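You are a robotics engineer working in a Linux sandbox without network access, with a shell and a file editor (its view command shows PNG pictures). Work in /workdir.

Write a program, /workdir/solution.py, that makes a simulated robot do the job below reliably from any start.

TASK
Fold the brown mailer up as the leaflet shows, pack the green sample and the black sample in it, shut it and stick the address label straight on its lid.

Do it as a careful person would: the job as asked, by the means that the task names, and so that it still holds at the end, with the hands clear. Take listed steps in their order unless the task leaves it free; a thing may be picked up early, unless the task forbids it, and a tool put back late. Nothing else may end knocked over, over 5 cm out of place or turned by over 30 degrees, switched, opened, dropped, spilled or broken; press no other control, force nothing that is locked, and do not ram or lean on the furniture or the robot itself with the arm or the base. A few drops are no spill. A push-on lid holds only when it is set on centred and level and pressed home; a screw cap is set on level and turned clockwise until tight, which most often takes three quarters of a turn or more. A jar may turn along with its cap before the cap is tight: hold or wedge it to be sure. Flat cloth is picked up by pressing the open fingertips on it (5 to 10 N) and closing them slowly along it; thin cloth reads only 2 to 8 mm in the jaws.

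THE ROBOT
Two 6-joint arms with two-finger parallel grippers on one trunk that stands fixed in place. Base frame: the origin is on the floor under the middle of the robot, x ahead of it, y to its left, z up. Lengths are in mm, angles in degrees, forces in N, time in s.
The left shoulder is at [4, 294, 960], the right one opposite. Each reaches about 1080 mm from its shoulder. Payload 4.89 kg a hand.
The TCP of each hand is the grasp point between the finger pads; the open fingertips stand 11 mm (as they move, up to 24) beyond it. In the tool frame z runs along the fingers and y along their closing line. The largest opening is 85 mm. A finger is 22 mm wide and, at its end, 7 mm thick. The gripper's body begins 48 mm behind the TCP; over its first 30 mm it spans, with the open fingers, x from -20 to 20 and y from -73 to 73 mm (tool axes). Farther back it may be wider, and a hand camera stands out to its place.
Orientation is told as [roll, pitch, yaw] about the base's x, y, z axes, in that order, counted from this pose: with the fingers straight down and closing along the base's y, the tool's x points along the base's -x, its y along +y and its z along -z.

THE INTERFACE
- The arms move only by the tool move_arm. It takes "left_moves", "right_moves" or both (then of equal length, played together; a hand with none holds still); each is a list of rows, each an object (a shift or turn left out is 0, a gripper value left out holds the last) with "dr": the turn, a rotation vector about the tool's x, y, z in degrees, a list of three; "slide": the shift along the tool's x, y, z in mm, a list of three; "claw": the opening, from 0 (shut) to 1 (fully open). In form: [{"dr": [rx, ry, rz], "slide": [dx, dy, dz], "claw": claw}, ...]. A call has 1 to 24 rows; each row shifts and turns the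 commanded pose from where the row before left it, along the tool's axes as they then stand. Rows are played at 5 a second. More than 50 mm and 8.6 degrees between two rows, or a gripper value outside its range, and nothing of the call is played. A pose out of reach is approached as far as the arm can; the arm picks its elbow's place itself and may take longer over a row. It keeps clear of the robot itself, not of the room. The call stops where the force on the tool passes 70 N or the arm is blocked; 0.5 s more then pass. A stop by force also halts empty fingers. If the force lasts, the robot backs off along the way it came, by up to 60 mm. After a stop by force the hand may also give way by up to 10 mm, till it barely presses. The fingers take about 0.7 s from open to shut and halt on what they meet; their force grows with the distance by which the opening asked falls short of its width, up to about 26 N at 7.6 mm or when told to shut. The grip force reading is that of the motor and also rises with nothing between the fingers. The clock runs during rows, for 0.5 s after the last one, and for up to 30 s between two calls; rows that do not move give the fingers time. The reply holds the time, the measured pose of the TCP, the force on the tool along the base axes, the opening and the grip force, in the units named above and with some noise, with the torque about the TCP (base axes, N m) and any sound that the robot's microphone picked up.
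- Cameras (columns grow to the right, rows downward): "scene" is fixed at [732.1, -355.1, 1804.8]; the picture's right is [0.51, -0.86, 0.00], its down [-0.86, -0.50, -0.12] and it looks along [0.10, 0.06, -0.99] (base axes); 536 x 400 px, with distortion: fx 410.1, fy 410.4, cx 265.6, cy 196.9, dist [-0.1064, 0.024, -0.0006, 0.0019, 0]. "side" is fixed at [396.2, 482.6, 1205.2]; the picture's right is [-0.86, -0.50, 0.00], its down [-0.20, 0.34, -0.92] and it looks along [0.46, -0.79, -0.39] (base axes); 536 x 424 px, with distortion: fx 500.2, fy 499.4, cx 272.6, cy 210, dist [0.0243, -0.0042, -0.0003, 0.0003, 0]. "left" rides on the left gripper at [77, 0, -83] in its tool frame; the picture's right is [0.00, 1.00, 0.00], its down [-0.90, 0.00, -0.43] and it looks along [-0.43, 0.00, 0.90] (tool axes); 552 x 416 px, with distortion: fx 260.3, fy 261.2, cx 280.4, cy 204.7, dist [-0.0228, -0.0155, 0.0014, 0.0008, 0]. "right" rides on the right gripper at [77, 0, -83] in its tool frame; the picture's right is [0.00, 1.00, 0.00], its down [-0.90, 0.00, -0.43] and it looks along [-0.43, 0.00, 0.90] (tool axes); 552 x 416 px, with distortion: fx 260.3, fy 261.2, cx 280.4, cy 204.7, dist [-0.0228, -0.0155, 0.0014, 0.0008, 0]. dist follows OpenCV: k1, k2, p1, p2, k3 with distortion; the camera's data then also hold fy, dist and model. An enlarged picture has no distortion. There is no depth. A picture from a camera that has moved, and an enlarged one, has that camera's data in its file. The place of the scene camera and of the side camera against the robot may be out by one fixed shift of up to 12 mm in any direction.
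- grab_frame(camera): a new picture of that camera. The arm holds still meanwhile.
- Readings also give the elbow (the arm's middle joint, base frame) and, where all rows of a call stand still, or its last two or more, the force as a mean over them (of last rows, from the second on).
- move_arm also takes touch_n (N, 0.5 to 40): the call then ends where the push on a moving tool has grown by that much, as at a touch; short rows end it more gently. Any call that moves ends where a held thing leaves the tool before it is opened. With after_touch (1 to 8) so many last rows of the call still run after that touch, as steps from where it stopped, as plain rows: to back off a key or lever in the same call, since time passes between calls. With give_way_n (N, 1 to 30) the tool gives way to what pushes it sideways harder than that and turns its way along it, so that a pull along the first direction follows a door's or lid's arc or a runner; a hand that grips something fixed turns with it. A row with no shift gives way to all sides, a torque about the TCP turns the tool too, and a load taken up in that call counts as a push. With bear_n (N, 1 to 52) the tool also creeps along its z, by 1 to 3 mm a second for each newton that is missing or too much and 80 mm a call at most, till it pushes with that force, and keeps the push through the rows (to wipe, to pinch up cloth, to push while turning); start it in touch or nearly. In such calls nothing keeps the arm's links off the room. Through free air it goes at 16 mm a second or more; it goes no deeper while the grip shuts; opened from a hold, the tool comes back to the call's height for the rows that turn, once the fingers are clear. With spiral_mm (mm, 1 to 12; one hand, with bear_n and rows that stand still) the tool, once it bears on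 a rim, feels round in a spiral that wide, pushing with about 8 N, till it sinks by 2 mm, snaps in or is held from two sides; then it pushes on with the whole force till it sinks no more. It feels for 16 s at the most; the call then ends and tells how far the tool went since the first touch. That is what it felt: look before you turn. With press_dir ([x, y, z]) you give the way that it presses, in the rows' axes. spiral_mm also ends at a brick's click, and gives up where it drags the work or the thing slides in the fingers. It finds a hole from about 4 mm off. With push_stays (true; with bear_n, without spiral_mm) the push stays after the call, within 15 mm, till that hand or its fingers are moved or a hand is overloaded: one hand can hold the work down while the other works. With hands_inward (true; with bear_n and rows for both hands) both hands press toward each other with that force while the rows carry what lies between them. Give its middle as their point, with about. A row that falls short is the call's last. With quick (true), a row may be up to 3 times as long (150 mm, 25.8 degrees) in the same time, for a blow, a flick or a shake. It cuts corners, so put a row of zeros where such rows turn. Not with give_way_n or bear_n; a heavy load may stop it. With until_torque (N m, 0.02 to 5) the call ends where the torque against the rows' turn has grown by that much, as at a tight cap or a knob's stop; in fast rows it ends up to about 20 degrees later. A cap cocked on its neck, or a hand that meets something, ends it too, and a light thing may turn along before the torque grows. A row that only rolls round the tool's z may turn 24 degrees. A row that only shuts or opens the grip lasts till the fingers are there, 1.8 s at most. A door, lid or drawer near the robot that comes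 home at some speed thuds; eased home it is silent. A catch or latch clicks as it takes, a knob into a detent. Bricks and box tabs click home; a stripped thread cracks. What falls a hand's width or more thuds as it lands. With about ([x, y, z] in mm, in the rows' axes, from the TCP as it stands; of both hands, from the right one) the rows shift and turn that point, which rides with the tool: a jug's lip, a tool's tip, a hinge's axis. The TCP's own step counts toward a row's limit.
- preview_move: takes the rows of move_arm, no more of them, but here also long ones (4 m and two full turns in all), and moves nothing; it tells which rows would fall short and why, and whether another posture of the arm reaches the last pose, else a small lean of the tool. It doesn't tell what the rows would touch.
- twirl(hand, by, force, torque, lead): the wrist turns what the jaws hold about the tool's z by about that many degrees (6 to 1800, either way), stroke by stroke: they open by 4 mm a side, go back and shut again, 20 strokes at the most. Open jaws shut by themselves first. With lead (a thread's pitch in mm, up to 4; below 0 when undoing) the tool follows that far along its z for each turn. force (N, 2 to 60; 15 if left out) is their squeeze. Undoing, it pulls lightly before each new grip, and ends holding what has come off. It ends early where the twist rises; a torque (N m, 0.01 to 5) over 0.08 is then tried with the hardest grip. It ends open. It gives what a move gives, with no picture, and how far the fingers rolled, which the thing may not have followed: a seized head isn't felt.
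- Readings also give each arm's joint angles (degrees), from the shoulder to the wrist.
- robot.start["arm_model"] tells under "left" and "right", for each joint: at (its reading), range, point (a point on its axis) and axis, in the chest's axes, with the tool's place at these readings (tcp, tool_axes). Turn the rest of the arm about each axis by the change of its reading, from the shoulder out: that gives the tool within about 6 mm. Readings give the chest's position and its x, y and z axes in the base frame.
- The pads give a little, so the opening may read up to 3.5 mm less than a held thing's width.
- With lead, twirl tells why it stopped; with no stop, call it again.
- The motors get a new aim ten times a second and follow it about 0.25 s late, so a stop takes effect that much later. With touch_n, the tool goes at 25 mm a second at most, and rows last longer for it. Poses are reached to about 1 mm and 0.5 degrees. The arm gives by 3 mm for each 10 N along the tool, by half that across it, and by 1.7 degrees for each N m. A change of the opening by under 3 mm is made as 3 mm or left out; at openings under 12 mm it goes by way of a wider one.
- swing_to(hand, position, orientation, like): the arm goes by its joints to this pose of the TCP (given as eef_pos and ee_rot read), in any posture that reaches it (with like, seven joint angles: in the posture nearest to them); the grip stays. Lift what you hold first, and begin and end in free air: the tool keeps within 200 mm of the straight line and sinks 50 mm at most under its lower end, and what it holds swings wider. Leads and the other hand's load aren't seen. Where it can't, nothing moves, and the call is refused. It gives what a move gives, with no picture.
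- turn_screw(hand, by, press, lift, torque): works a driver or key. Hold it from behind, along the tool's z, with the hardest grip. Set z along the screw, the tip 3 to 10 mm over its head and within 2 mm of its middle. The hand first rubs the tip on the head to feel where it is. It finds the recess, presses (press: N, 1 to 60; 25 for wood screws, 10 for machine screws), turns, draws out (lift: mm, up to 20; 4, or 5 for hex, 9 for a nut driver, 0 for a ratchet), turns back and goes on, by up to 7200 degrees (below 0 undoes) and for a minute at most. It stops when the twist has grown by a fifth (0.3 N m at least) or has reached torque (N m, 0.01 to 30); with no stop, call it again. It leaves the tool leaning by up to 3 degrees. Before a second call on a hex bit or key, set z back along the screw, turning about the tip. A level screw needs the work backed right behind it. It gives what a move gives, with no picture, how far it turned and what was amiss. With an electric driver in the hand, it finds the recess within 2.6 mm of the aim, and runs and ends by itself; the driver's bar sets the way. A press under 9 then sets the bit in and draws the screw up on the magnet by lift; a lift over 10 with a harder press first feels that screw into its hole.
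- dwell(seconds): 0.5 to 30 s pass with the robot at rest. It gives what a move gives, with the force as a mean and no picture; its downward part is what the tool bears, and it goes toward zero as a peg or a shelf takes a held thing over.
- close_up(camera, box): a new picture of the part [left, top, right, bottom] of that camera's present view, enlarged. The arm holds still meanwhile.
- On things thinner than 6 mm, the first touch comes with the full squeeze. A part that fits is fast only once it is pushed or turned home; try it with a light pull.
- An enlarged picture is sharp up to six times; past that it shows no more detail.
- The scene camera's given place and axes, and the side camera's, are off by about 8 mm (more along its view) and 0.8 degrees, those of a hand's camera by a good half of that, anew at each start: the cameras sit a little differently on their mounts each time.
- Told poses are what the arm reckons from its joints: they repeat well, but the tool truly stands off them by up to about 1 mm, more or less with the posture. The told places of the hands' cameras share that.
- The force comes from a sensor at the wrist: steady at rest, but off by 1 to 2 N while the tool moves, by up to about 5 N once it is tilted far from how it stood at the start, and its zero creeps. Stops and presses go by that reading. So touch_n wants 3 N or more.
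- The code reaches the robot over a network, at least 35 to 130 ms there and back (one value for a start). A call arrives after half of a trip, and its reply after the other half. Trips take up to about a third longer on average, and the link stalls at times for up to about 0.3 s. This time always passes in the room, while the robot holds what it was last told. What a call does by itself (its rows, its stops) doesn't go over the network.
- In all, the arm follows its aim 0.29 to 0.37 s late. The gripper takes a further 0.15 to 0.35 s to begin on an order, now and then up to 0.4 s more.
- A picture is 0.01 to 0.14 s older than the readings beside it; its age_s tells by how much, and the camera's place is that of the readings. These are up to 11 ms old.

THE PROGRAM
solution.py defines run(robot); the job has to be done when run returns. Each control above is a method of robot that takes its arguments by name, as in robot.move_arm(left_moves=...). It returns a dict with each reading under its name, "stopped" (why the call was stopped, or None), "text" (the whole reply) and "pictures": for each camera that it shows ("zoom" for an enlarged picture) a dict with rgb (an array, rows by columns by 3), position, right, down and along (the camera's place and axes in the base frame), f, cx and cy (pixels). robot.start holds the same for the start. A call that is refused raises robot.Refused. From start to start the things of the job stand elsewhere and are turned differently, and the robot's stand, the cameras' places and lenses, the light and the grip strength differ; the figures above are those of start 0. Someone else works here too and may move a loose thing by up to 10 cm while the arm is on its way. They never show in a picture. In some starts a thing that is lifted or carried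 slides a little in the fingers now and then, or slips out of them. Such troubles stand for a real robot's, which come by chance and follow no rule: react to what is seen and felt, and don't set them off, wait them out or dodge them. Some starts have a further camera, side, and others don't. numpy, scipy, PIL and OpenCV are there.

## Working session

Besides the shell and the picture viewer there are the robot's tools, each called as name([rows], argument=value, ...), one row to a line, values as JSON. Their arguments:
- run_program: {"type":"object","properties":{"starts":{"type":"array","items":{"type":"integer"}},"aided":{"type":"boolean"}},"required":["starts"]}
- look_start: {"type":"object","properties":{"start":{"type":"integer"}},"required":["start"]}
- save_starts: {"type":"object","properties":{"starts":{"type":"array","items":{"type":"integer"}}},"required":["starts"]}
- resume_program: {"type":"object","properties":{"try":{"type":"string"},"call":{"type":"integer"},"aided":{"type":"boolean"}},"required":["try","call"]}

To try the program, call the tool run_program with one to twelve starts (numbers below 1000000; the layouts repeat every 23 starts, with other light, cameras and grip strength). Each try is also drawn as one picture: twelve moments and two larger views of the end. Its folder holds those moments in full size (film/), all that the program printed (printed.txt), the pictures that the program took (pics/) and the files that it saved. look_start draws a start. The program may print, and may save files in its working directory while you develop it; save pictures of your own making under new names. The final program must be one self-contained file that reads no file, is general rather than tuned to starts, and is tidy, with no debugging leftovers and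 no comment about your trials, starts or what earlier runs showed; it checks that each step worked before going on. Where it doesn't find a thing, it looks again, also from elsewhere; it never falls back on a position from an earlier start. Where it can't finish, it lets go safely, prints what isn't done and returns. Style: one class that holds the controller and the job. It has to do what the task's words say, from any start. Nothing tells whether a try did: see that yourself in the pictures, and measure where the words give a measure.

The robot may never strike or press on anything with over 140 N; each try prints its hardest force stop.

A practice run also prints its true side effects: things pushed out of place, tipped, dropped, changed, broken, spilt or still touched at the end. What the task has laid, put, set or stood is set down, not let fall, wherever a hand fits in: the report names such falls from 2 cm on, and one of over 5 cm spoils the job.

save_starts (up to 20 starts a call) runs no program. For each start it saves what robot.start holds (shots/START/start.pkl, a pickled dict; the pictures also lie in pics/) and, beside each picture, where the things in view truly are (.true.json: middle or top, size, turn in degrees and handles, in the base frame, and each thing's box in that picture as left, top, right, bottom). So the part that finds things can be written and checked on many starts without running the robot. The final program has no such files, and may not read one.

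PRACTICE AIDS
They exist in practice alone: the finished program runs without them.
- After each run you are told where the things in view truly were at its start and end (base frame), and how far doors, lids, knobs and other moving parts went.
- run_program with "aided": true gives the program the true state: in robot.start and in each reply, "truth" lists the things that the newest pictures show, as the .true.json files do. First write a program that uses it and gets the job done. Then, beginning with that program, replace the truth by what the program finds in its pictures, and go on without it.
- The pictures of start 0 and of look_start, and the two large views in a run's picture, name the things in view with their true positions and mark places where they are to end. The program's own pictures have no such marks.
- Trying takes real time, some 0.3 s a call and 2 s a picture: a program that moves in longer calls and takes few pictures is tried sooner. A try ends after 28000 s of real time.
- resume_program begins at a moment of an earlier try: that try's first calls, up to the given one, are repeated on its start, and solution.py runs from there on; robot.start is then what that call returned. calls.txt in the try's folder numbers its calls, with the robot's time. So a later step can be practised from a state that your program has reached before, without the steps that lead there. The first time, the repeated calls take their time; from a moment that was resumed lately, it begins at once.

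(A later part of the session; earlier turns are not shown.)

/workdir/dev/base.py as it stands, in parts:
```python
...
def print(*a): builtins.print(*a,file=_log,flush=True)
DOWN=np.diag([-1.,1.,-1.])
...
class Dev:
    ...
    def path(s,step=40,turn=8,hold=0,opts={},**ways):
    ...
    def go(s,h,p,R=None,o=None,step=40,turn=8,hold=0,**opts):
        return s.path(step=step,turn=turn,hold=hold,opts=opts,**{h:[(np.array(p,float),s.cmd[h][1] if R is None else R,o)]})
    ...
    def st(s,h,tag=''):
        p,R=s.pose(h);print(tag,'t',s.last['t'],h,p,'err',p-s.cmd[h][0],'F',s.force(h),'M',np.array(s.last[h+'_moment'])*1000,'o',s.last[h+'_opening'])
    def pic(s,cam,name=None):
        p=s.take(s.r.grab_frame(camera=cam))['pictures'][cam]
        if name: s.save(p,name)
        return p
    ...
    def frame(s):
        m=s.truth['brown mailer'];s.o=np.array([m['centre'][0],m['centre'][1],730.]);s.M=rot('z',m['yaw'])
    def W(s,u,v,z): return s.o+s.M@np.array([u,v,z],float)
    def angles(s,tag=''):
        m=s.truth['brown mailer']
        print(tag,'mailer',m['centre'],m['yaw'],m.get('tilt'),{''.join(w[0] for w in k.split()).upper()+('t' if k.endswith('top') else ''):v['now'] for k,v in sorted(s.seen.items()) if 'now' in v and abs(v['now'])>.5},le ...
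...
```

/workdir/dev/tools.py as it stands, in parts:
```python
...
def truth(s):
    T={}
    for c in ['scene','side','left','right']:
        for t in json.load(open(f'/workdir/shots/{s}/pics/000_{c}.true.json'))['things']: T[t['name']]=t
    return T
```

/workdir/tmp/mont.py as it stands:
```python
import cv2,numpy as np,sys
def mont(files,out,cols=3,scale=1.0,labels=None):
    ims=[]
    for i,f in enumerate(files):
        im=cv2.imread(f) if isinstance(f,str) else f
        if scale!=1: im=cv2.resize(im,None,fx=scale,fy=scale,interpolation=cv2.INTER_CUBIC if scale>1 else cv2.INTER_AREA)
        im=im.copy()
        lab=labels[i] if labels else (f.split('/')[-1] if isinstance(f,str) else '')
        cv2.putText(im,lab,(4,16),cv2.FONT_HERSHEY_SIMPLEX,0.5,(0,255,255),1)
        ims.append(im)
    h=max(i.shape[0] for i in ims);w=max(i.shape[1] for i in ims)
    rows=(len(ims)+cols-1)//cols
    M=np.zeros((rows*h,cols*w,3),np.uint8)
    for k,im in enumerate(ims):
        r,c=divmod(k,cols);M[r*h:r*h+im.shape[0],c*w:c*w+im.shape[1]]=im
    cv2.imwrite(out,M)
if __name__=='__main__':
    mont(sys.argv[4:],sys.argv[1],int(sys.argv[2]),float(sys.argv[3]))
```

View /workdir/start0/pics/000_scene.png

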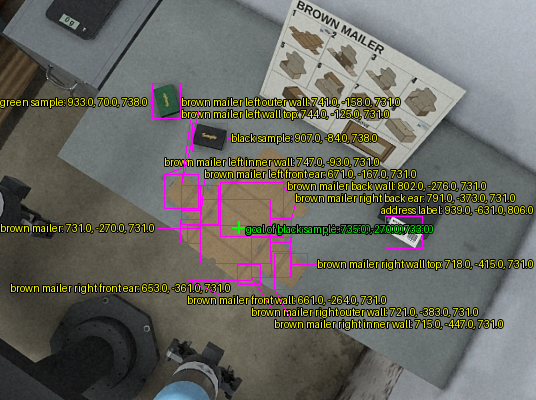

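```bash
cd /workdir && ls runs/003_start4 runs/003_start4/pics runs/004_start5 runs/004_start5/pics; cat dev/tools.py dev/k1.py dev/e1.py; python3 -c "
import json
t=json.load(open('shots/19/pics/000_scene.true.json'))
t=t['things'] if isinstance(t,dict) else t
for x in t: print(x)
"
```

```text
runs/003_start4:
blank.png
calls.txt
feeder.png
film
film.png
leaf.png
leaf0.png
leaf1.png
leaf2.png
leaf3.png
leafb.png
pics
printed.txt
solution.py

runs/003_start4/pics:
000_left.json
000_left.png
000_right.json
000_right.png
000_scene.json
000_scene.png
000_side.json
000_side.png
001_zoom.json
001_zoom.png
002_zoom.json
002_zoom.png
003_zoom.json
003_zoom.png
004_zoom.json
004_zoom.png
005_zoom.json
005_zoom.png
006_zoom.json
006_zoom.png
007_zoom.json
007_zoom.png
008_zoom.json
008_zoom.png

runs/004_start5:
calls.txt
closed.pkl
closed.png
film
film.png
grip.pkl
grip.png
pics
printed.txt
solution.py
top.pkl
top.png
z0.pkl
z0.png
z1.pkl
z1.png
z2.pkl
z2.png
z3.pkl
z3.png

runs/004_start5/pics:
000_left.json
000_left.png
000_right.json
000_right.png
000_scene.json
000_scene.png
000_side.json
000_side.png
002_right.json
002_right.png
003_right.json
003_right.png
004_zoom.json
004_zoom.png
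005_right.json
005_right.png
006_zoom.json
006_zoom.png
007_right.json
007_right.png
008_zoom.json
008_zoom.png
009_right.json
009_right.png
010_zoom.json
010_zoom.png
019_right.json
019_right.png
037_zoom.json
037_zoom.png
039_scene.json
039_scene.png
import cv2,numpy as np,pickle,json,sys
sys.path.insert(0,'/workdir/tmp')
from mont import mont
def proj(p,X):
    d=np.atleast_2d(X)-p['position'];c=np.stack([d@p['right'],d@p['down'],d@p['along']],1)
    x=c[:,0]/c[:,2];y=c[:,1]/c[:,2];k1,k2,p1,p2,k3=p.get('dist',np.zeros(5));r=x*x+y*y
    g=1+k1*r+k2*r*r+k3*r**3
    xd=x*g+2*p1*x*y+p2*(r+2*x*x);yd=y*g+p1*(r+2*y*y)+2*p2*x*y
    return np.stack([p['f']*xd+p['cx'],p.get('fy',p['f'])*yd+p['cy']],1)
def rect(p,o,a,b,n,m):
    I,J=np.meshgrid(np.arange(n),np.arange(m),indexing='ij')
    X=np.array(o,float)+I[...,None]*np.array(a,float)+J[...,None]*np.array(b,float)
    uv=proj(p,X.reshape(-1,3)).reshape(n,m,2).astype(np.float32)
    return cv2.remap(np.ascontiguousarray(p['rgb'][:,:,::-1]),uv[...,0],uv[...,1],cv2.INTER_LINEAR)
def truth(s):
    T={}
    for c in ['scene','side','left','right']:
        for t in json.load(open(f'/workdir/shots/{s}/pics/000_{c}.true.json'))['things']: T[t['name']]=t
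    return T
import os;os.chdir('/tmp')
exec(open('/workdir/dev/base.py').read());print=builtins.print
d=pickle.load(open('/workdir/shots/19/start.pkl','rb'))
A={h:Arm(d['arm_model'][h],np.array(d['chest position'])) for h in('left','right')}
def t(h,tip,z,x,name):
    a=A[h];R=tool(z,x);p=np.array(tip)-24*R[:,2];q=a.at.copy();p0,R0=a.fk(q)[:2]
    rv=Rot.from_matrix(R0.T@R).as_rotvec()
    for k in np.linspace(0,1,12): q,e=a.ik(p0+(p-p0)*k,R0@Rot.from_rotvec(rv*k).as_matrix(),q)
    P=a.fk(q)[2]
    print(name,h,q,'err %.0f'%e,'OUT' if ((q<a.lim[:,0])|(q>a.lim[:,1])).any() else '','w1',P[3].round(),'w2',P[4].round())
for e in (590,660):
    t('right',[e-15,-130,720],[1,0,0],[0,0,-1],'under')
    t('right',[e-15,-130,720],[1,0.5,0],[0,0,-1],'under yaw')
    t('left',[e+105,-75,733],[0,-.85,-.53],[0,-.53,.85],'hold58 camup')
    t('left',[e+75,-75,733],[0,-.7,-.7],[-1,0,0],'hold45')
    t('right',[e+75,-225,733],[0,.7,-.7],[-1,0,0],'hold45')
    t('left',[e+75,60,733],[0,-.7,-.7],[-1,0,0],'chain45')
    t('right',[e+75,-360,733],[0,.7,-.7],[-1,0,0],'chain45')
    t('left',[e+115,-100,835],[0,-1,-.2],[0,0,1],'wing')
    t('right',[e+115,-200,835],[0,1,-.2],[0,0,1],'wing')
def run(robot):
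    s=Dev(robot);s.frame()
    t0=time.time()
    R=rot('y',25.5)@DOWN
    rep=s.go('right',s.W(0,50,180)+[-20,0,0],R,o=85)
    print(rep['text'],list(rep['pictures']),time.time()-t0)
    s.st('right')
    s.pic('right','top')
    for i,(u,v) in enumerate([(-120,-30),(120,-30),(-70,150),(70,150)]): s.zoom('right',s.W(u,v,0),240,'z%d'%i)
    s.angles()
    s.go('right',s.W(0,0,60),DOWN,o=0)
    rep=s.go('right',s.W(0,0,10),step=4,touch_n=4);print(rep['text']);s.st('right','card')
    s.by('right',[0,0,0],hold=3);s.st('right','rest')
    for i in range(3):
        s.by('right',[0,0,-1],hold=3);s.st('right','press')
    s.pic('right','closed')
    s.by('right',[0,0,20]);s.st('right','up')
    s.go('right',s.W(150,90,45));
    rep=s.go('right',s.W(150,90,10),step=4,touch_n=4);s.st('right','table')
    for i in range(3):
        s.by('right',[0,0,-1],hold=3);s.st('right','press')
    s.by('right',[0,0,20]);s.st('right','up')
    s.grip('right',85)
    s.go('right',s.W(0,0,45),o=85)
    s.go('right',s.W(0,0,0),step=4,touch_n=4);s.st('right','card open')
    for i in range(3):
        s.by('right',[0,0,-1],hold=3);s.st('right','press')
    s.zoom('side',s.W(0,0,60),300,'grip')
    s.angles()
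    s.path(step=10,right=[(s.cmd['right'][0]+[0,0,0],rot('z',10)@DOWN),(s.cmd['right'][0]+[-60,0,0],rot('z',10)@DOWN)]);s.st('right','dragged')
    s.pic('scene');s.angles()
    print(time.time()-t0)
{'name': 'brown mailer', 'centre': [732.0, -298.0, 731.0], 'size': [166.0, 83.0, 3.0], 'yaw': 67.0, 'tilt': 0, 'foot_top_z': [730.0, 733.0], 'box': [247, 195, 321, 266]}
{'name': 'green sample', 'centre': [799.0, 75.0, 738.0], 'size': [80.0, 54.0, 17.0], 'yaw': 1.0, 'tilt': 0, 'foot_top_z': [730.0, 747.0], 'box': [137, 138, 169, 173]}
{'name': 'brown mailer inside', 'top': [729.0, -297.0, 733.0], 'size': [122.0, 56.0], 'yaw': 67.0}
{'name': 'black sample', 'centre': [932.0, 37.0, 738.0], 'size': [80.0, 54.0, 17.0], 'yaw': 160.0, 'tilt': 0, 'foot_top_z': [730.0, 747.0], 'box': [169, 98, 206, 133]}
{'name': 'address label', 'centre': [809.0, -570.0, 806.0], 'size': [85.0, 40.0, 0.0], 'yaw': -59.0, 'tilt': 0, 'foot_top_z': [805.0, 806.0], 'box': [389, 220, 429, 244]}
{'name': 'brown mailer left lid wing', 'centre': [567.0, -329.0, 731.0], 'handles': [[553.0, -345.0, 731.0]], 'moves': 'turns', 'axis': [-0.92, 0.4, 0.0], 'pivot': [576.0, -310.0, 731.0], 'now': 0.0, 'shut_open': [90.0, 0.0], 'box': [257, 282, 282, 314]}
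{'name': 'brown mailer left back ear', 'centre': [630.0, -361.0, 731.0], 'handles': [[629.0, -373.0, 731.0]], 'moves': 'turns', 'axis': [-0.92, 0.4, 0.0], 'pivot': [635.0, -343.0, 731.0], 'now': 0.0, 'shut_open': [90.0, 0.0], 'box': [281, 266, 306, 288]}
{'name': 'brown mailer left inner wall', 'centre': [662.0, -462.0, 731.0], 'handles': [[653.0, -481.0, 731.0]], 'moves': 'turns', 'axis': [-0.92, 0.4, 0.0], 'pivot': [673.0, -435.0, 731.0], 'now': -0.0, 'shut_open': [90.0, 0.0], 'box': [320, 260, 358, 300]}
{'name': 'brown mailer tuck flap', 'centre': [543.0, -217.0, 731.0], 'handles': [[526.0, -210.0, 731.0]], 'moves': 'turns', 'axis': [0.4, 0.92, 0.0], 'pivot': [567.0, -227.0, 731.0], 'now': -0.0, 'shut_open': [90.0, 0.0], 'box': [199, 265, 252, 318]}
{'name': 'brown mailer left wall top', 'centre': [675.0, -432.0, 731.0], 'moves': 'turns', 'axis': [-0.92, 0.4, 0.0], 'pivot': [676.0, -429.0, 731.0], 'now': -0.0, 'shut_open': [90.0, 0.0], 'box': [317, 258, 340, 284]}
{'name': 'brown mailer lid', 'centre': [603.0, -243.0, 731.0], 'moves': 'turns', 'axis': [0.4, 0.92, 0.0], 'pivot': [640.0, -259.0, 731.0], 'now': -0.0, 'shut_open': [90.0, 0.0], 'box': [210, 240, 277, 307]}
{'name': 'brown mailer left outer wall', 'centre': [688.0, -402.0, 731.0], 'moves': 'turns', 'axis': [-0.92, 0.4, 0.0], 'pivot': [699.0, -375.0, 731.0], 'now': -0.0, 'shut_open': [90.0, 0.0], 'box': [298, 240, 340, 284]}
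{'name': 'brown mailer back wall', 'centre': [667.0, -270.0, 731.0], 'moves': 'turns', 'axis': [0.4, 0.92, 0.0], 'pivot': [694.0, -282.0, 731.0], 'now': -0.0, 'shut_open': [90.0, 0.0], 'box': [231, 220, 297, 284]}
{'name': 'brown mailer left front ear', 'centre': [757.0, -415.0, 731.0], 'handles': [[749.0, -425.0, 731.0]], 'moves': 'turns', 'axis': [-0.92, 0.4, 0.0], 'pivot': [767.0, -400.0, 731.0], 'now': -0.0, 'shut_open': [90.0, 0.0], 'box': [321, 223, 343, 248]}
{'name': 'brown mailer right lid wing', 'centre': [641.0, -158.0, 731.0], 'handles': [[643.0, -136.0, 731.0]], 'moves': 'turns', 'axis': [0.92, -0.4, 0.0], 'pivot': [633.0, -177.0, 731.0], 'now': 0.0, 'shut_open': [90.0, 0.0], 'box': [203, 235, 232, 262]}
{'name': 'brown mailer right back ear', 'centre': [707.0, -181.0, 731.0], 'handles': [[715.0, -172.0, 731.0]], 'moves': 'turns', 'axis': [0.92, -0.4, 0.0], 'pivot': [698.0, -197.0, 731.0], 'now': 0.0, 'shut_open': [90.0, 0.0], 'box': [226, 211, 247, 236]}
```

View /workdir/runs/003_start4/leaf.png

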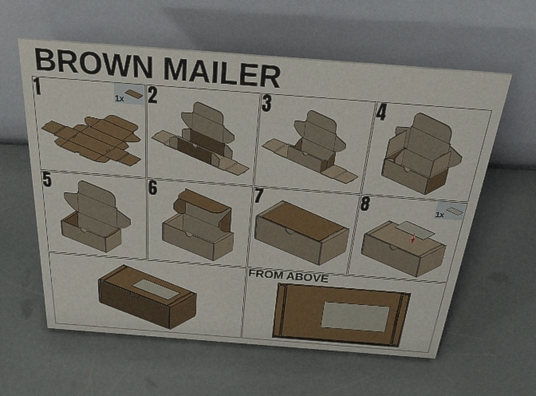

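View /workdir/runs/004_start5/top.png

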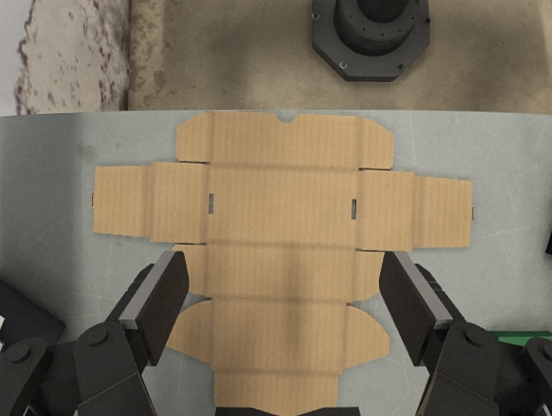

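```bash
cd /workdir && cat > dev/geo.py <<'EOF'
"""offline geometry: mailer panels + grippers, distances and drawing (mailer frame, z=0 table)"""
import numpy as np, cv2
from scipy.spatial import ConvexHull
from scipy.spatial.transform import Rotation as Rot
np.set_printoptions(precision=1,suppress=True,linewidth=200)
def rot(axis,deg):
    a=np.array({'x':[1,0,0],'y':[0,1,0],'z':[0,0,1]}[axis] if isinstance(axis,str) else axis,float)
    return Rot.from_rotvec(a/np.linalg.norm(a)*np.radians(deg)).as_matrix()
def unit(v): v=np.array(v,float);return v/np.linalg.norm(v)
def tool(z,x):
    z=unit(z);x=np.array(x,float);x=unit(x-z*(x@z));return np.stack([x,np.cross(z,x),z],1)
def tip_len(o):
    s=(o/2-5.7)/57.5
    return 11+57.5*(np.sqrt(1-s*s)-0.768)
def rectp(u0,u1,v0,v1): return [(u0,v0),(u1,v0),(u1,v1),(u0,v1)]
P={'B':(None,None,None,rectp(-83.3,83.3,-41.5,41.5)),
 'F':('B',(0,-41.5),(-1,0),rectp(-80,80,-100.6,-41.5)),
 'K':('B',(0,41.5),(1,0),rectp(-80,80,41.5,100.6)),
 'L':('K',(0,100.6),(1,0),rectp(-73,73,100.6,180.1)),
 'T':('L',(0,180.1),(1,0),[(-69,180.1),(69,180.1),(69,220),(57,232),(-57,232),(-69,220)])}
for s,n in((1,'r'),(-1,'l')):
    m=lambda L:[(s*u,v) for u,v in L]
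    P['Ef'+n]=('F',(s*79.9,0),(0,-s),m([(79.9,-45),(118.5,-45),(118.5,-84),(95,-99),(79.9,-99)]))
    P['Ek'+n]=('K',(s*79.9,0),(0,-s),m([(79.9,45),(118.5,45),(118.5,84),(95,99),(79.9,99)]))
    P['W'+n]=('L',(s*72,0),(0,-s),m([(72,104),(92,108),(110,120),(123,138),(123,158),(72,175)]))
    P['O'+n]=('B',(s*83.3,0),(0,-s),m(rectp(83.3,142.4,-43.3,43.3)))
    P['P'+n]=('O'+n,(s*142.4,0),(0,-s),m(rectp(142.4,149.1,-41,41)))
    P['I'+n]=('P'+n,(s*149.1,0),(0,-s),m([(149.1,-39.5),(208.5,-36.3),(208.5,36.3),(149.1,39.5)]))
def frames(A):
    F={}
    for k,(par,pt,ax,poly) in P.items():
        if par is None: F[k]=(np.eye(3),np.zeros(3));continue
        R,t=F[par];Q=rot([ax[0],ax[1],0],A.get(k,0));p=np.array([pt[0],pt[1],1.45])
        F[k]=(R@Q,t+R@(p-Q@p))
    return F
_S={}
def samples(k):
    if k not in _S:
        poly=np.array(P[k][3],np.float32);pts=[]
        for a,b in zip(poly,np.roll(poly,-1,0)): pts+=list(np.linspace(a,b,int(np.linalg.norm(b-a)/1.5)+2))
        lo,hi=poly.min(0),poly.max(0)
        pts+=[(x,y) for x in np.arange(lo[0],hi[0],2.5) for y in np.arange(lo[1],hi[1],2.5) if cv2.pointPolygonTest(poly,(float(x),float(y)),False)>0]
        _S[k]=np.c_[np.array(pts),np.full(len(pts),1.45)]
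    return _S[k]
def prism(yz,x): return np.array([(sx*x,y,z) for y,z in yz for sx in(-1,1)],float)
def gripper(w):
    L=tip_len(w);h=w/2;G={}
    for s,n in((1,'+'),(-1,'-')):
        m=lambda Q:[(s*y,z) for y,z in Q]
        G['pad'+n]=prism(m([(h,L),(h+7.5,L),(h+7.5,L-37.5),(h,L-37.5)]),11)
        G['fol'+n]=prism(m([(h+7.5,L-20),(h+31,L-45),(h+31,L-57),(h+2,L-45),(h+2,L-37.5)]),14)
        G['lnk'+n]=prism(m([(h+3,L-42),(h+31,L-57),(max(57,h+28),-66),(40,-95),(7,-95),(7,-76)]),20)
    a=np.arange(12)*np.pi/6
    G['body']=np.array([(44*np.cos(t),44*np.sin(t),z) for t in a for z in(-76,-240)])
    G['cam']=np.array([(x,y,z) for x in(40,93) for y in(-16,16) for z in(-70,-100)],float)
    return G
def placed(tip,R,w):
    p=np.array(tip,float)-R[:,2]*tip_len(w)
    return {k:v@R.T+p for k,v in gripper(w).items()}
def dist(V,X):
    e=ConvexHull(V).equations
    return (X@e[:,:3].T+e[:,3]).max(1).min()
def dense(V):
    H=ConvexHull(V);t=np.linspace(0,1,12)[:,None]
    return np.concatenate([V[a]*(1-t)+V[b]*t for s in H.simplices for a,b in((s[0],s[1]),(s[1],s[2]),(s[0],s[2]))])
def check(A,hands,lim=6,table=True):
    F=frames(A);out=[];Gs=[placed(*h) for h in hands]
    X={k:samples(k)@F[k][0].T+F[k][1] for k in P}
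    for i,G in enumerate(Gs):
        for g,V in G.items():
            for k in P:
                d=dist(V,X[k])-1.45
                if d<lim: out.append('%d%s-%s:%.1f'%(i,g,k,d))
            if table and V[:,2].min()<lim and not g.startswith('pad'): out.append('%d%s-table:%.1f'%(i,g,V[:,2].min()))
    if len(Gs)==2:
        D={k:dense(v) for k,v in Gs[1].items()}
        out.append('hh %.0f %s %s'%min((dist(V,D[k]),g,k) for g,V in Gs[0].items() for k in D))
    return ' '.join(out)
def draw(A,hands,az=-60,el=25,sc=1.0,size=420,c=(0,20,70)):
    F=frames(A);R=tool(-np.array([np.cos(np.radians(el))*np.cos(np.radians(az)),np.cos(np.radians(el))*np.sin(np.radians(az)),np.sin(np.radians(el))]),[-np.sin(np.radians(az)),np.cos(np.radians(az)),0])
    img=np.full((size,size,3),235,np.uint8);zb=np.full((size,size),1e9);tris=[]
    for k in P:
        V=np.array([(u,v,z) for u,v in P[k][3] for z in(0,2.9)])@F[k][0].T+F[k][1];tris.append((V,(90,150,200)))
    for h,col in zip(hands,((110,110,110),(170,120,90))):
        tris+=[(V,col) for V in placed(*h).values()]
    Y,X=np.mgrid[:size,:size]
    for V,col in tris:
        Q=(V-c)@R*sc+[size/2,size/2,0];H=ConvexHull(Q)
        for s,e in zip(H.simplices,H.equations):
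            if e[2]>-1e-3: continue
            m=np.zeros((size,size),np.uint8);cv2.fillConvexPoly(m,np.round(Q[s,:2]*16).astype(np.int32),1,shift=4)
            ii=np.nonzero(m);z=np.clip(-(e[0]*ii[1]+e[1]*ii[0]+e[3])/e[2],Q[s,2].min(),Q[s,2].max());ok=z<zb[ii];ii=(ii[0][ok],ii[1][ok])
            zb[ii]=z[ok];img[ii]=np.array(col)*(0.7+0.45*(e[:3]@unit([-.4,-.7,-.6])))
    return img
EOF
cat > /tmp/c1.py <<'EOF'
import sys;sys.path.insert(0,'/workdir/dev')
from geo import *
# back wall, L-near: world x = -v, world y = +u ; a=-v
A_=np.array([0,-1,0.]);B_=np.array([1,0,0.]);Z=np.array([0,0,1.]);H=np.array([0,41.5,1.45])
def push(th,b=50,r=47):
    ph=np.radians(np.clip(th-32,12,90));t=np.radians(th)
    z=A_*np.cos(ph)-Z*np.sin(ph);x=-A_*np.sin(ph)-Z*np.cos(ph);R=tool(z,x)
    d=-A_*np.cos(t)+Z*np.sin(t);n=A_*np.sin(t)+Z*np.cos(t)
    c=H+B_*b+d*r-n*1.45
    return c+x*11*np.sign(-(x@n)),R,0
l=np.radians(40)
RL=tool(-B_*np.sin(l)-Z*np.cos(l),-A_)
hold=(H+A_*55+B_*(134-7.5*np.cos(l))+Z*(1.45+7.5*np.sin(l)),RL,0)
ims=[]
for th in (20,44,60,90,110,125,140,155,168):
    print(th,check({'K':th},[push(th),hold],table=False))
    if th in(44,90,140,168): ims.append(draw({'K':th},[push(th),hold],az=150))
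cv2.imwrite('/workdir/tmp/a.png',np.hstack(ims))
EOF
python3 /tmp/c1.py
```

```text
20 0pad+-K:0.1 0pad+-L:1.7 0fol+-K:3.1 0fol+-L:-0.3 0fol+-Wr:1.4 0lnk+-L:-2.5 0lnk+-T:3.7 0lnk+-Wr:-1.5 0pad--K:0.1 0pad--L:1.7 0fol--K:3.0 0fol--L:-0.3 0lnk--L:-2.5 0lnk--T:3.7 0body-T:-16.0 1pad+-Or:0.1 1pad+-Pr:5.9 1pad--Or:3.3 hh 75 lnk- pad-
44 0pad+-K:0.0 0fol+-K:4.5 0fol+-L:4.0 0pad--K:0.0 0fol--K:4.6 0fol--L:4.1 1pad+-Or:0.1 1pad+-Pr:5.9 1pad--Or:3.3 hh 72 lnk- pad-
60 0pad+-K:0.0 0fol+-K:4.5 0fol+-L:4.0 0pad--K:0.0 0fol--K:4.6 0fol--L:4.1 1pad+-Or:0.1 1pad+-Pr:5.9 1pad--Or:3.3 hh 69 lnk- pad-
90 0pad+-K:0.0 0fol+-K:4.5 0fol+-L:4.0 0pad--K:0.0 0fol--K:4.6 0fol--L:4.1 1pad+-Or:0.1 1pad+-Pr:5.9 1pad--Or:3.3 hh 61 fol+ lnk-
110 0pad+-K:0.0 0fol+-K:4.5 0fol+-L:4.0 0pad--K:0.0 0fol--K:4.6 0fol--L:4.1 1pad+-Or:0.1 1pad+-Pr:5.9 1pad--Or:3.3 hh 46 lnk+ lnk-
125 0pad+-K:0.0 0fol+-K:4.6 0fol+-L:4.3 0pad--K:0.0 0fol--K:4.8 0fol--L:4.4 1pad+-Or:0.1 1pad+-Pr:5.9 1pad--Or:3.3 hh 39 lnk+ lnk-
140 0pad+-K:-0.1 0fol+-K:5.8 0fol+-L:5.9 0pad--K:-0.1 0fol--K:5.8 1pad+-Or:0.1 1pad+-Pr:5.9 1pad--Or:3.3 hh 34 lnk+ lnk-
155 0pad+-K:-0.3 0pad--K:-0.3 1pad+-Or:0.1 1pad+-Pr:5.9 1pad--Ekr:5.6 1pad--Or:3.3 hh 30 lnk+ lnk-
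168 0pad+-K:-0.1 0pad--K:-0.1 1pad+-Or:0.1 1pad+-Pr:5.9 1pad--Ekr:2.9 1pad--Or:3.3 hh 30 lnk+ lnk-
```

View /workdir/tmp/a.png

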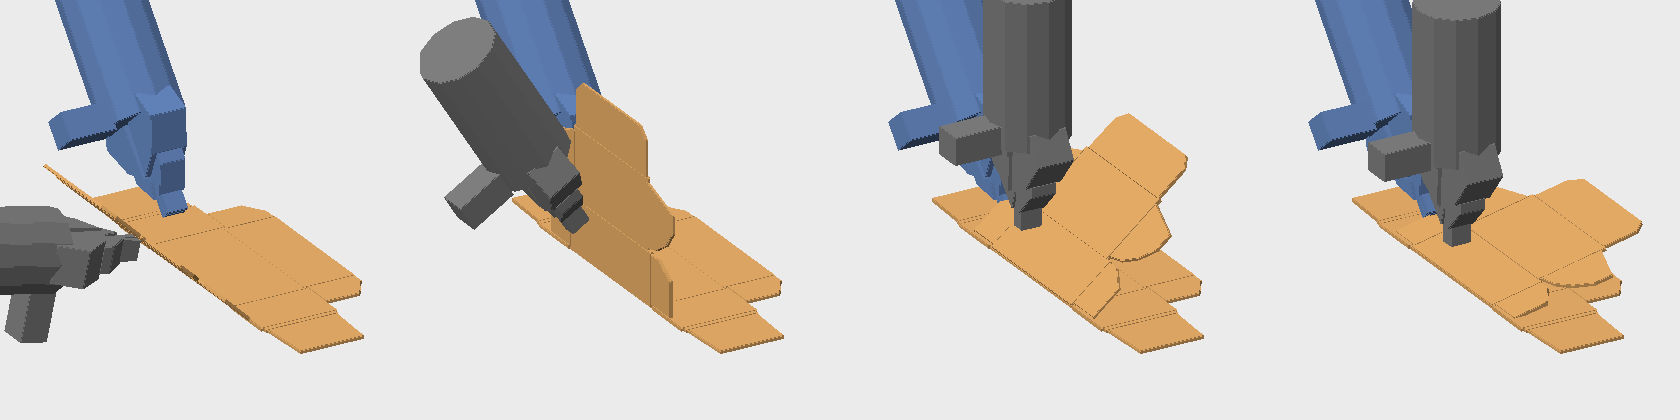

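```bash
cd /workdir
cat > dev/m.py <<'EOF'
X_,Y_,Z_=np.eye(3)
TZ=730.
class Job(Dev):
    def tips(s,h,way,**k):
        """way: (tip,R,opening)"""
        out=[];o=s.claw[h]*85
        for w in way:
            o=w[2] if len(w)>2 and w[2] is not None else o
            out.append((np.array(w[0],float)-w[1][:,2]*tip_len(o),w[1],o))
        step=k.pop('step',40);turn=k.pop('turn',8);hold=k.pop('hold',0)
        return s.path(step=step,turn=turn,hold=hold,opts=k,**{h:out})
    def tip(s,h): p,R=s.cmd[h];return p+R[:,2]*tip_len(s.claw[h]*85)
    def look(s):
        s.frame()
    def shift(s,side,poses):
        s.look();h='right'
        def fork(o,M,u,z,op): return (o+M@np.array([side*u,0,z]),tool(-Z_,-side*M[:,0]),op)
        s.tips(h,[fork(s.o,s.M,188,60,85)])
        s.tips(h,[fork(s.o,s.M,188,10,85),fork(s.o,s.M,188,1,85)],step=20,hold=1);s.st(h,'down')
        s.tips(h,[fork(s.o,s.M,188,1.5,81),fork(s.o,s.M,188,1,77)],hold=3);s.st(h,'forked');s.angles()
        s.tips(h,[fork(s.o,s.M,180,.6,77)],step=4,hold=1);s.st(h,'wedged');s.angles()
        o,yaw=s.o,s.truth['brown mailer']['yaw']
        for x,y,a in poses:
            n=int(max(abs(a-yaw)/5,np.hypot(x-o[0],y-o[1])/12))+1
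            s.tips(h,[fork(o+(np.array([x,y,TZ])-o)*t,rot('z',yaw+(a-yaw)*t),180,.6,77) for t in np.arange(1,n+1)/n],hold=1,step=30)
            o,yaw=np.array([x,y,TZ]),a;s.st(h,'moved');s.angles(str((x,y,a)))
        M=rot('z',yaw)
        s.tips(h,[fork(o,M,181,1.5,85)],hold=3)
        s.tips(h,[fork(o,M,181,80,85)]);s.angles('released')
    def wall(s,back,top=168,name='back wall'):
        s.look();sg=1 if back else -1
        A=-sg*s.M[:,1];B=np.cross(Z_,A);H=s.W(0,sg*41.5,1.45)
        def push(th,b=50,r=47):
            ph=np.radians(np.clip(th-32,12,90));t=np.radians(th)
            R=tool(A*np.cos(ph)-Z_*np.sin(ph),-A*np.sin(ph)-Z_*np.cos(ph))
            d=-A*np.cos(t)+Z_*np.sin(t);n=A*np.sin(t)+Z_*np.cos(t)
            return H+B*b+d*r-n*1.45+R[:,0]*11*np.sign(-(R[:,0]@n)),R,0
        l=np.radians(40);RL=tool(-B*np.sin(l)-Z_*np.cos(l),-A)
        P=H+A*55+B*(134-7.5*np.cos(l))+Z_*(1.45+7.5*np.sin(l))
        s.tips('left',[(P+Z_*100,RL,0),(P+Z_*8,RL)])
        s.tips('left',[(P-Z_*12,RL)],step=5,hold=2);s.st('left','hold')
        p0,R0,_=push(0);out=(185 if back else 40)
        Rm=tool(A*.6-Z_*.8,-A)
        s.tips('right',[(np.r_[(p0-A*out)[:2],850]-B*100,Rm,0),(p0-A*out+Z_*20,R0),(p0-A*out-Z_*(105 if back else 15),R0),(p0-Z_*(105 if back else 15),R0)]);s.st('right','under');s.angles()
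        s.tips('right',[(p0-Z_*10,R0),push(0)],step=15);s.st('right');s.angles()
        for a,b in((0,45),(45,90),(90,135),(135,top)):
            s.tips('right',[push(t) for t in np.linspace(a,b,10)[1:]],hold=2);s.st('right',str(b));s.angles()
        s.pic('left','w_left')
        s.tips('right',[push(t) for t in np.linspace(top,75,14)[1:]]);s.angles()
        s.tips('right',[(push(75)[0]-A*60+Z_*40,push(75)[1])]);s.angles('free')
        s.tips('left',[(P+Z_*10,RL),(P+Z_*80+B*60,RL)],step=20)
        s.angles('done')
EOF
cat > dev/r.py <<'EOF'
def run(robot):
    s=Job(robot);s.angles()
    s.shift(-1,[(700,-170,90),(682,-170,90)])
    s.wall(True)
    s.go('right',[480,-400,950],DOWN)
    s.shift(-1,[(682,-170,135),(682,-170,180),(675,-170,225),(665,-170,270)]) if 0 else 0
    s.pic('scene','end')
EOF
cat dev/base.py dev/m.py dev/r.py > solution.py
```

```text
(no output)
```

run_program(starts=[19], aided=true)

```text
start 19: the program ran to its end; ended at 50 s after 23 calls; force stops 0; side effects: none; picture: runs/010_start19/film.png
truly, at the start (base frame, mm): brown mailer middle [732.0, -298.0, 731.0], turned 67.0 degrees; green sample middle [799.0, 75.0, 738.0], turned 1.0 degrees; brown mailer inside top [729.0, -297.0, 733.0], turned 67.0 degrees; black sample middle [932.0, 37.0, 738.0], turned 160.0 degrees; address label middle [809.0, -570.0, 806.0], turned -59.0 degrees; brown mailer left lid wing middle [567.0, -329.0, 731.0], turned to 0.0 degrees (shut 90.0, open 0.0); brown mailer left back ear middle [630.0, -361.0, 731.0], turned to 0.0 degrees (shut 90.0, open 0.0); brown mailer left inner wall middle [662.0, -462.0, 731.0], turned to -0.0 degrees (shut 90.0, open 0.0); brown mailer tuck flap middle [543.0, -217.0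, 731.0], turned to -0.0 degrees (shut 90.0, open 0.0); brown mailer left wall top middle [675.0, -432.0, 731.0], turned to -0.0 degrees (shut 90.0, open 0.0); brown mailer lid middle [603.0, -243.0, 731.0], turned to -0.0 degrees (shut 90.0, open 0.0); brown mailer left outer wall middle [688.0, -402.0, 731.0], turned to -0.0 degrees (shut 90.0, open 0.0); brown mailer back wall middle [667.0, -270.0, 731.0], turned to -0.0 degrees (shut 90.0, open 0.0); brown mailer left front ear middle [757.0, -415.0, 731.0], turned to -0.0 degrees (shut 90.0, open 0.0); brown mailer right lid wing middle [641.0, -158.0, 731.0], turned to 0.0 degrees (shut 90.0, open 0.0); brown mailer right back ear middle [707.0, -181.0, 731.0], turned to 0.0 degrees (shut 90.0, open 0.0)
truly, at the end (base frame, mm): brown mailer middle [693.0, -186.0, 732.0], turned 86.0 degrees; green sample middle [799.0, 75.0, 738.0], turned 1.0 degrees; brown mailer inside top [689.0, -186.0, 733.0], turned 86.0 degrees; black sample middle [932.0, 37.0, 738.0], turned 160.0 degrees; address label middle [809.0, -570.0, 806.0], turned -59.0 degrees; brown mailer right inner wall middle [707.0, -9.0, 732.0], turned to 0.0 degrees (shut 90.0, open 0.0); brown mailer right wall top middle [705.0, -41.0, 732.0], turned to 1.0 degrees (shut 90.0, open 0.0); brown mailer right outer wall middle [702.0, -73.0, 732.0], turned to -0.0 degrees (shut 90.0, open 0.0); brown mailer right front ear middle [770.0, -94.0, 732.0], turned to -0.0 degrees (shut 90.0, open 0.0); brown mailer right back ear middle [632.0, -83.0, 732.0], turned to 0.0 degrees (shut 90.0, open 0.0); brown mailer right lid wing middle [562.0, -83.0, 731.0], turned to 0.0 degrees (shut 90.0, open 0.0); brown mailer front wall middle [764.0, -192.0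, 732.0], turned to 0.1 degrees (shut 90.0, open 0.0); brown mailer back wall middle [622.0, -181.0, 732.0], turned to -0.0 degrees (shut 90.0, open 0.0); brown mailer lid middle [553.0, -175.0, 731.0], turned to -0.1 degrees (shut 90.0, open 0.0); brown mailer tuck flap middle [488.0, -170.0, 731.0], turned to -0.0 degrees (shut 90.0, open 0.0); brown mailer left front ear middle [755.0, -289.0, 732.0], turned to 0.0 degrees (shut 90.0, open 0.0)
truly, parts that move: brown mailer left lid wing turns from 90 (shut) to 0 (open) degrees: 0 at the start, 0 to 0 on the way, -0 at the end; brown mailer left back ear turns from 90 (shut) to 0 (open) degrees: 0 at the start, 0 to 0 on the way, 0 at the end; brown mailer left inner wall turns from 90 (shut) to 0 (open) degrees: -0 at the start, -0 to 0.3 on the way, 0.3 at the end; brown mailer tuck flap turns from 90 (shut) to 0 (open) degrees: -0 at the start, -0 to -0 on the way, -0 at the end; brown mailer left wall top turns from 90 (shut) to 0 (open) degrees: -0 at the start, -0 to 0.1 on the way, 0.1 at the end; brown mailer lid turns from 90 (shut) to 0 (open) degrees: -0 at the start, -0.1 to -0 on the way, -0.1 at the end; brown mailer left outer wall turns from 90 (shut) to 0 (open) degrees: -0 at the start, -0 to -0 on the way, -0 at the end; brown mailer back wall turns from 90 (shut) to 0 (open) degrees: -0 at the start, -0 to -0 on the way, -0 at the end
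```

```bash
cd /workdir && d=$(ls -d runs/* | tail -1); echo $d; cat $d/log.txt
```

```text
runs/010_start19
 mailer [732.0, -298.0, 731.0] 67.0 0 {} 16
down t 5.4 right [ 658.8 -471.8  741.9] err [ 0.3 -0.7 -0.1] F [-0.2  0.2  0.1] M [-40. -10.  10.] o 85.3
forked t 7.8 right [ 658.1 -472.   744.9] err [-0.4 -0.9 -0.2] F [-0.3 -0.2  0.2] M [ 40. -40. -10.] o 77.1
 mailer [733.0, -298.0, 732.0] 67.0 0 {} 16
wedged t 9.4 right [ 661.4 -464.2  744.8] err [-0.3 -0.5  0.1] F [0.  0.  0.5] M [-40. -60.   0.] o 77.1
 mailer [733.0, -298.0, 732.0] 67.0 0 {} 16
moved t 12.5 right [ 700.  -350.7  744.8] err [ 0.  -0.7  0.1] F [-0.3 -1.2  2.3] M [ -10. -130.  -40.] o 77.7
(700, -170, 90) mailer [711.0, -186.0, 732.0] 86.0 0 {} 16
moved t 13.8 right [ 681.6 -350.7  744.9] err [-0.4 -0.7  0.2] F [ 0.4  0.1 -0.7] M [  0.  30. -40.] o 77.7
(682, -170, 90) mailer [693.0, -186.0, 732.0] 86.0 0 {} 16
released mailer [693.0, -186.0, 732.0] 86.0 0 {} 16
hold t 21.3 left [717.1 -43.8 753.1] err [ 0.6 -0.2  9. ] F [-7.2  2.7 18.7] M [-210.  -10.  190.] o 0.0
under t 26.3 right [ 401.3 -167.2  807.4] err [-181.1  -39.1  188.2] F [ 0.3 -0.1  2.8] M [-10. 400.  10.] o 0.0
 mailer [694.0, -186.0, 732.0] 85.0 0 {'RWTt': 1.0} 16
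 t 28.7 right [ 439.2 -170.1  905.1] err [-143.2  -42.   180.9] F [ 0.1 -0.3  2.5] M [ 10. 350.  10.] o 0.0
 mailer [694.0, -186.0, 732.0] 85.0 0 {'RWTt': 1.0} 16
45 t 31.6 right [ 463.6 -171.3  932.8] err [-131.5  -42.3  174.4] F [-0.2 -0.2  2.7] M [ 10. 340.   0.] o 0.0
 mailer [694.0, -187.0, 732.0] 85.0 0 {'RWTt': 1.0} 16
90 t 34.5 right [ 510.  -174.3  951.6] err [-121.6  -42.7  158.6] F [-0.2  0.1  0.5] M [-20. -10.  10.] o 0.0
 mailer [694.0, -187.0, 732.0] 85.0 0 {'RWTt': 1.0} 16
135 t 37.4 right [ 551.3 -177.6  932.2] err [-124.9  -42.9  142.4] F [-0.6  0.1 -1.1] M [-10. -10.  20.] o 0.0
 mailer [694.0, -187.0, 732.0] 85.0 0 {'RWTt': 1.0} 16
168 t 40.4 right [ 555.  -178.1  905.1] err [-134.7  -42.5  138.4] F [-0.4  0.6 -1.5] M [-50.  30.  40.] o 0.0
 mailer [694.0, -187.0, 732.0] 85.0 0 {'RWTt': 1.0} 16
 mailer [694.0, -187.0, 732.0] 85.0 0 {'RWTt': 1.0} 16
free mailer [694.0, -187.0, 732.0] 85.0 0 {'RWTt': 1.0} 16
done mailer [693.0, -186.0, 732.0] 86.0 0 {'RWTt': 1.0} 16
```

```bash
cd /workdir && cut -c1-400 runs/010_start19/calls.txt; cat runs/010_start19/printed.txt | head; python3 -c "
import pickle
d=pickle.load(open('shots/19/start.pkl','rb'));print(d.keys());print(d['text'][:1500])"
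```

```text
1 3.7 s move_arm
2 5.4 s move_arm
3 7.8 s move_arm
4 9.4 s move_arm
5 12.5 s move_arm
6 13.8 s move_arm
7 15.4 s move_arm
8 16.5 s move_arm
9 19.4 s move_arm
10 21.3 s move_arm
11 25.4 s move_arm
12 26.3 s move_arm
13 28.7 s move_arm
14 31.6 s move_arm
15 34.5 s move_arm
16 37.4 s move_arm
17 40.4 s move_arm
18 40.4 s grab_frame
19 43.8 s move_arm
20 44.9 s move_arm
21 47.0 s move_arm
22 49.4 s move_arm
23 49.5 s grab_frame
dict_keys(['stopped', 'text', 't', 'left_eef_pos', 'left_ee_rot', 'left_ft_force', 'left_moment', 'left_opening', 'left_grasp_force', 'left_joint angles', 'left_elbow', 'right_eef_pos', 'right_ee_rot', 'right_ft_force', 'right_moment', 'right_opening', 'right_grasp_force', 'right_joint angles', 'right_elbow', 'chest position', 'chest axes', 'pictures', 'arm_model'])
t: 0.0
left_eef_pos: [547.7, 118.2, 1055.4]
left_ee_rot: [0.0, 0.0, 0.0]
left_ft_force: [0.0, 0.0, 0.0]
left_moment: [0.0, 0.0, 0.0]
left_opening: 85.3
left_grasp_force: 0.1
left_joint angles: [18.2, 10.0, 0.0, 91.9, 101.9, 90.0, 18.2]
left_elbow: [127.8, 389.8, 1378.0]
right_eef_pos: [447.9, -414.5, 1009.2]
right_ee_rot: [0.0, -0.1, 0.0]
right_ft_force: [0.0, 0.0, 0.0]
right_moment: [0.0, 0.0, 0.0]
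right_opening: 85.3
right_grasp_force: 0.1
right_joint angles: [-19.4, -14.9, 0.0, 122.7, 107.8, 90.0, -19.4]
right_elbow: [-40.9, -377.0, 1370.9]
chest position: [0.1, -0.1, 960.0]
chest axes: [[1.0, 0.0, 0.0], [0.0, 1.0, 0.0], [0.0, 0.0, 1.0]]
```

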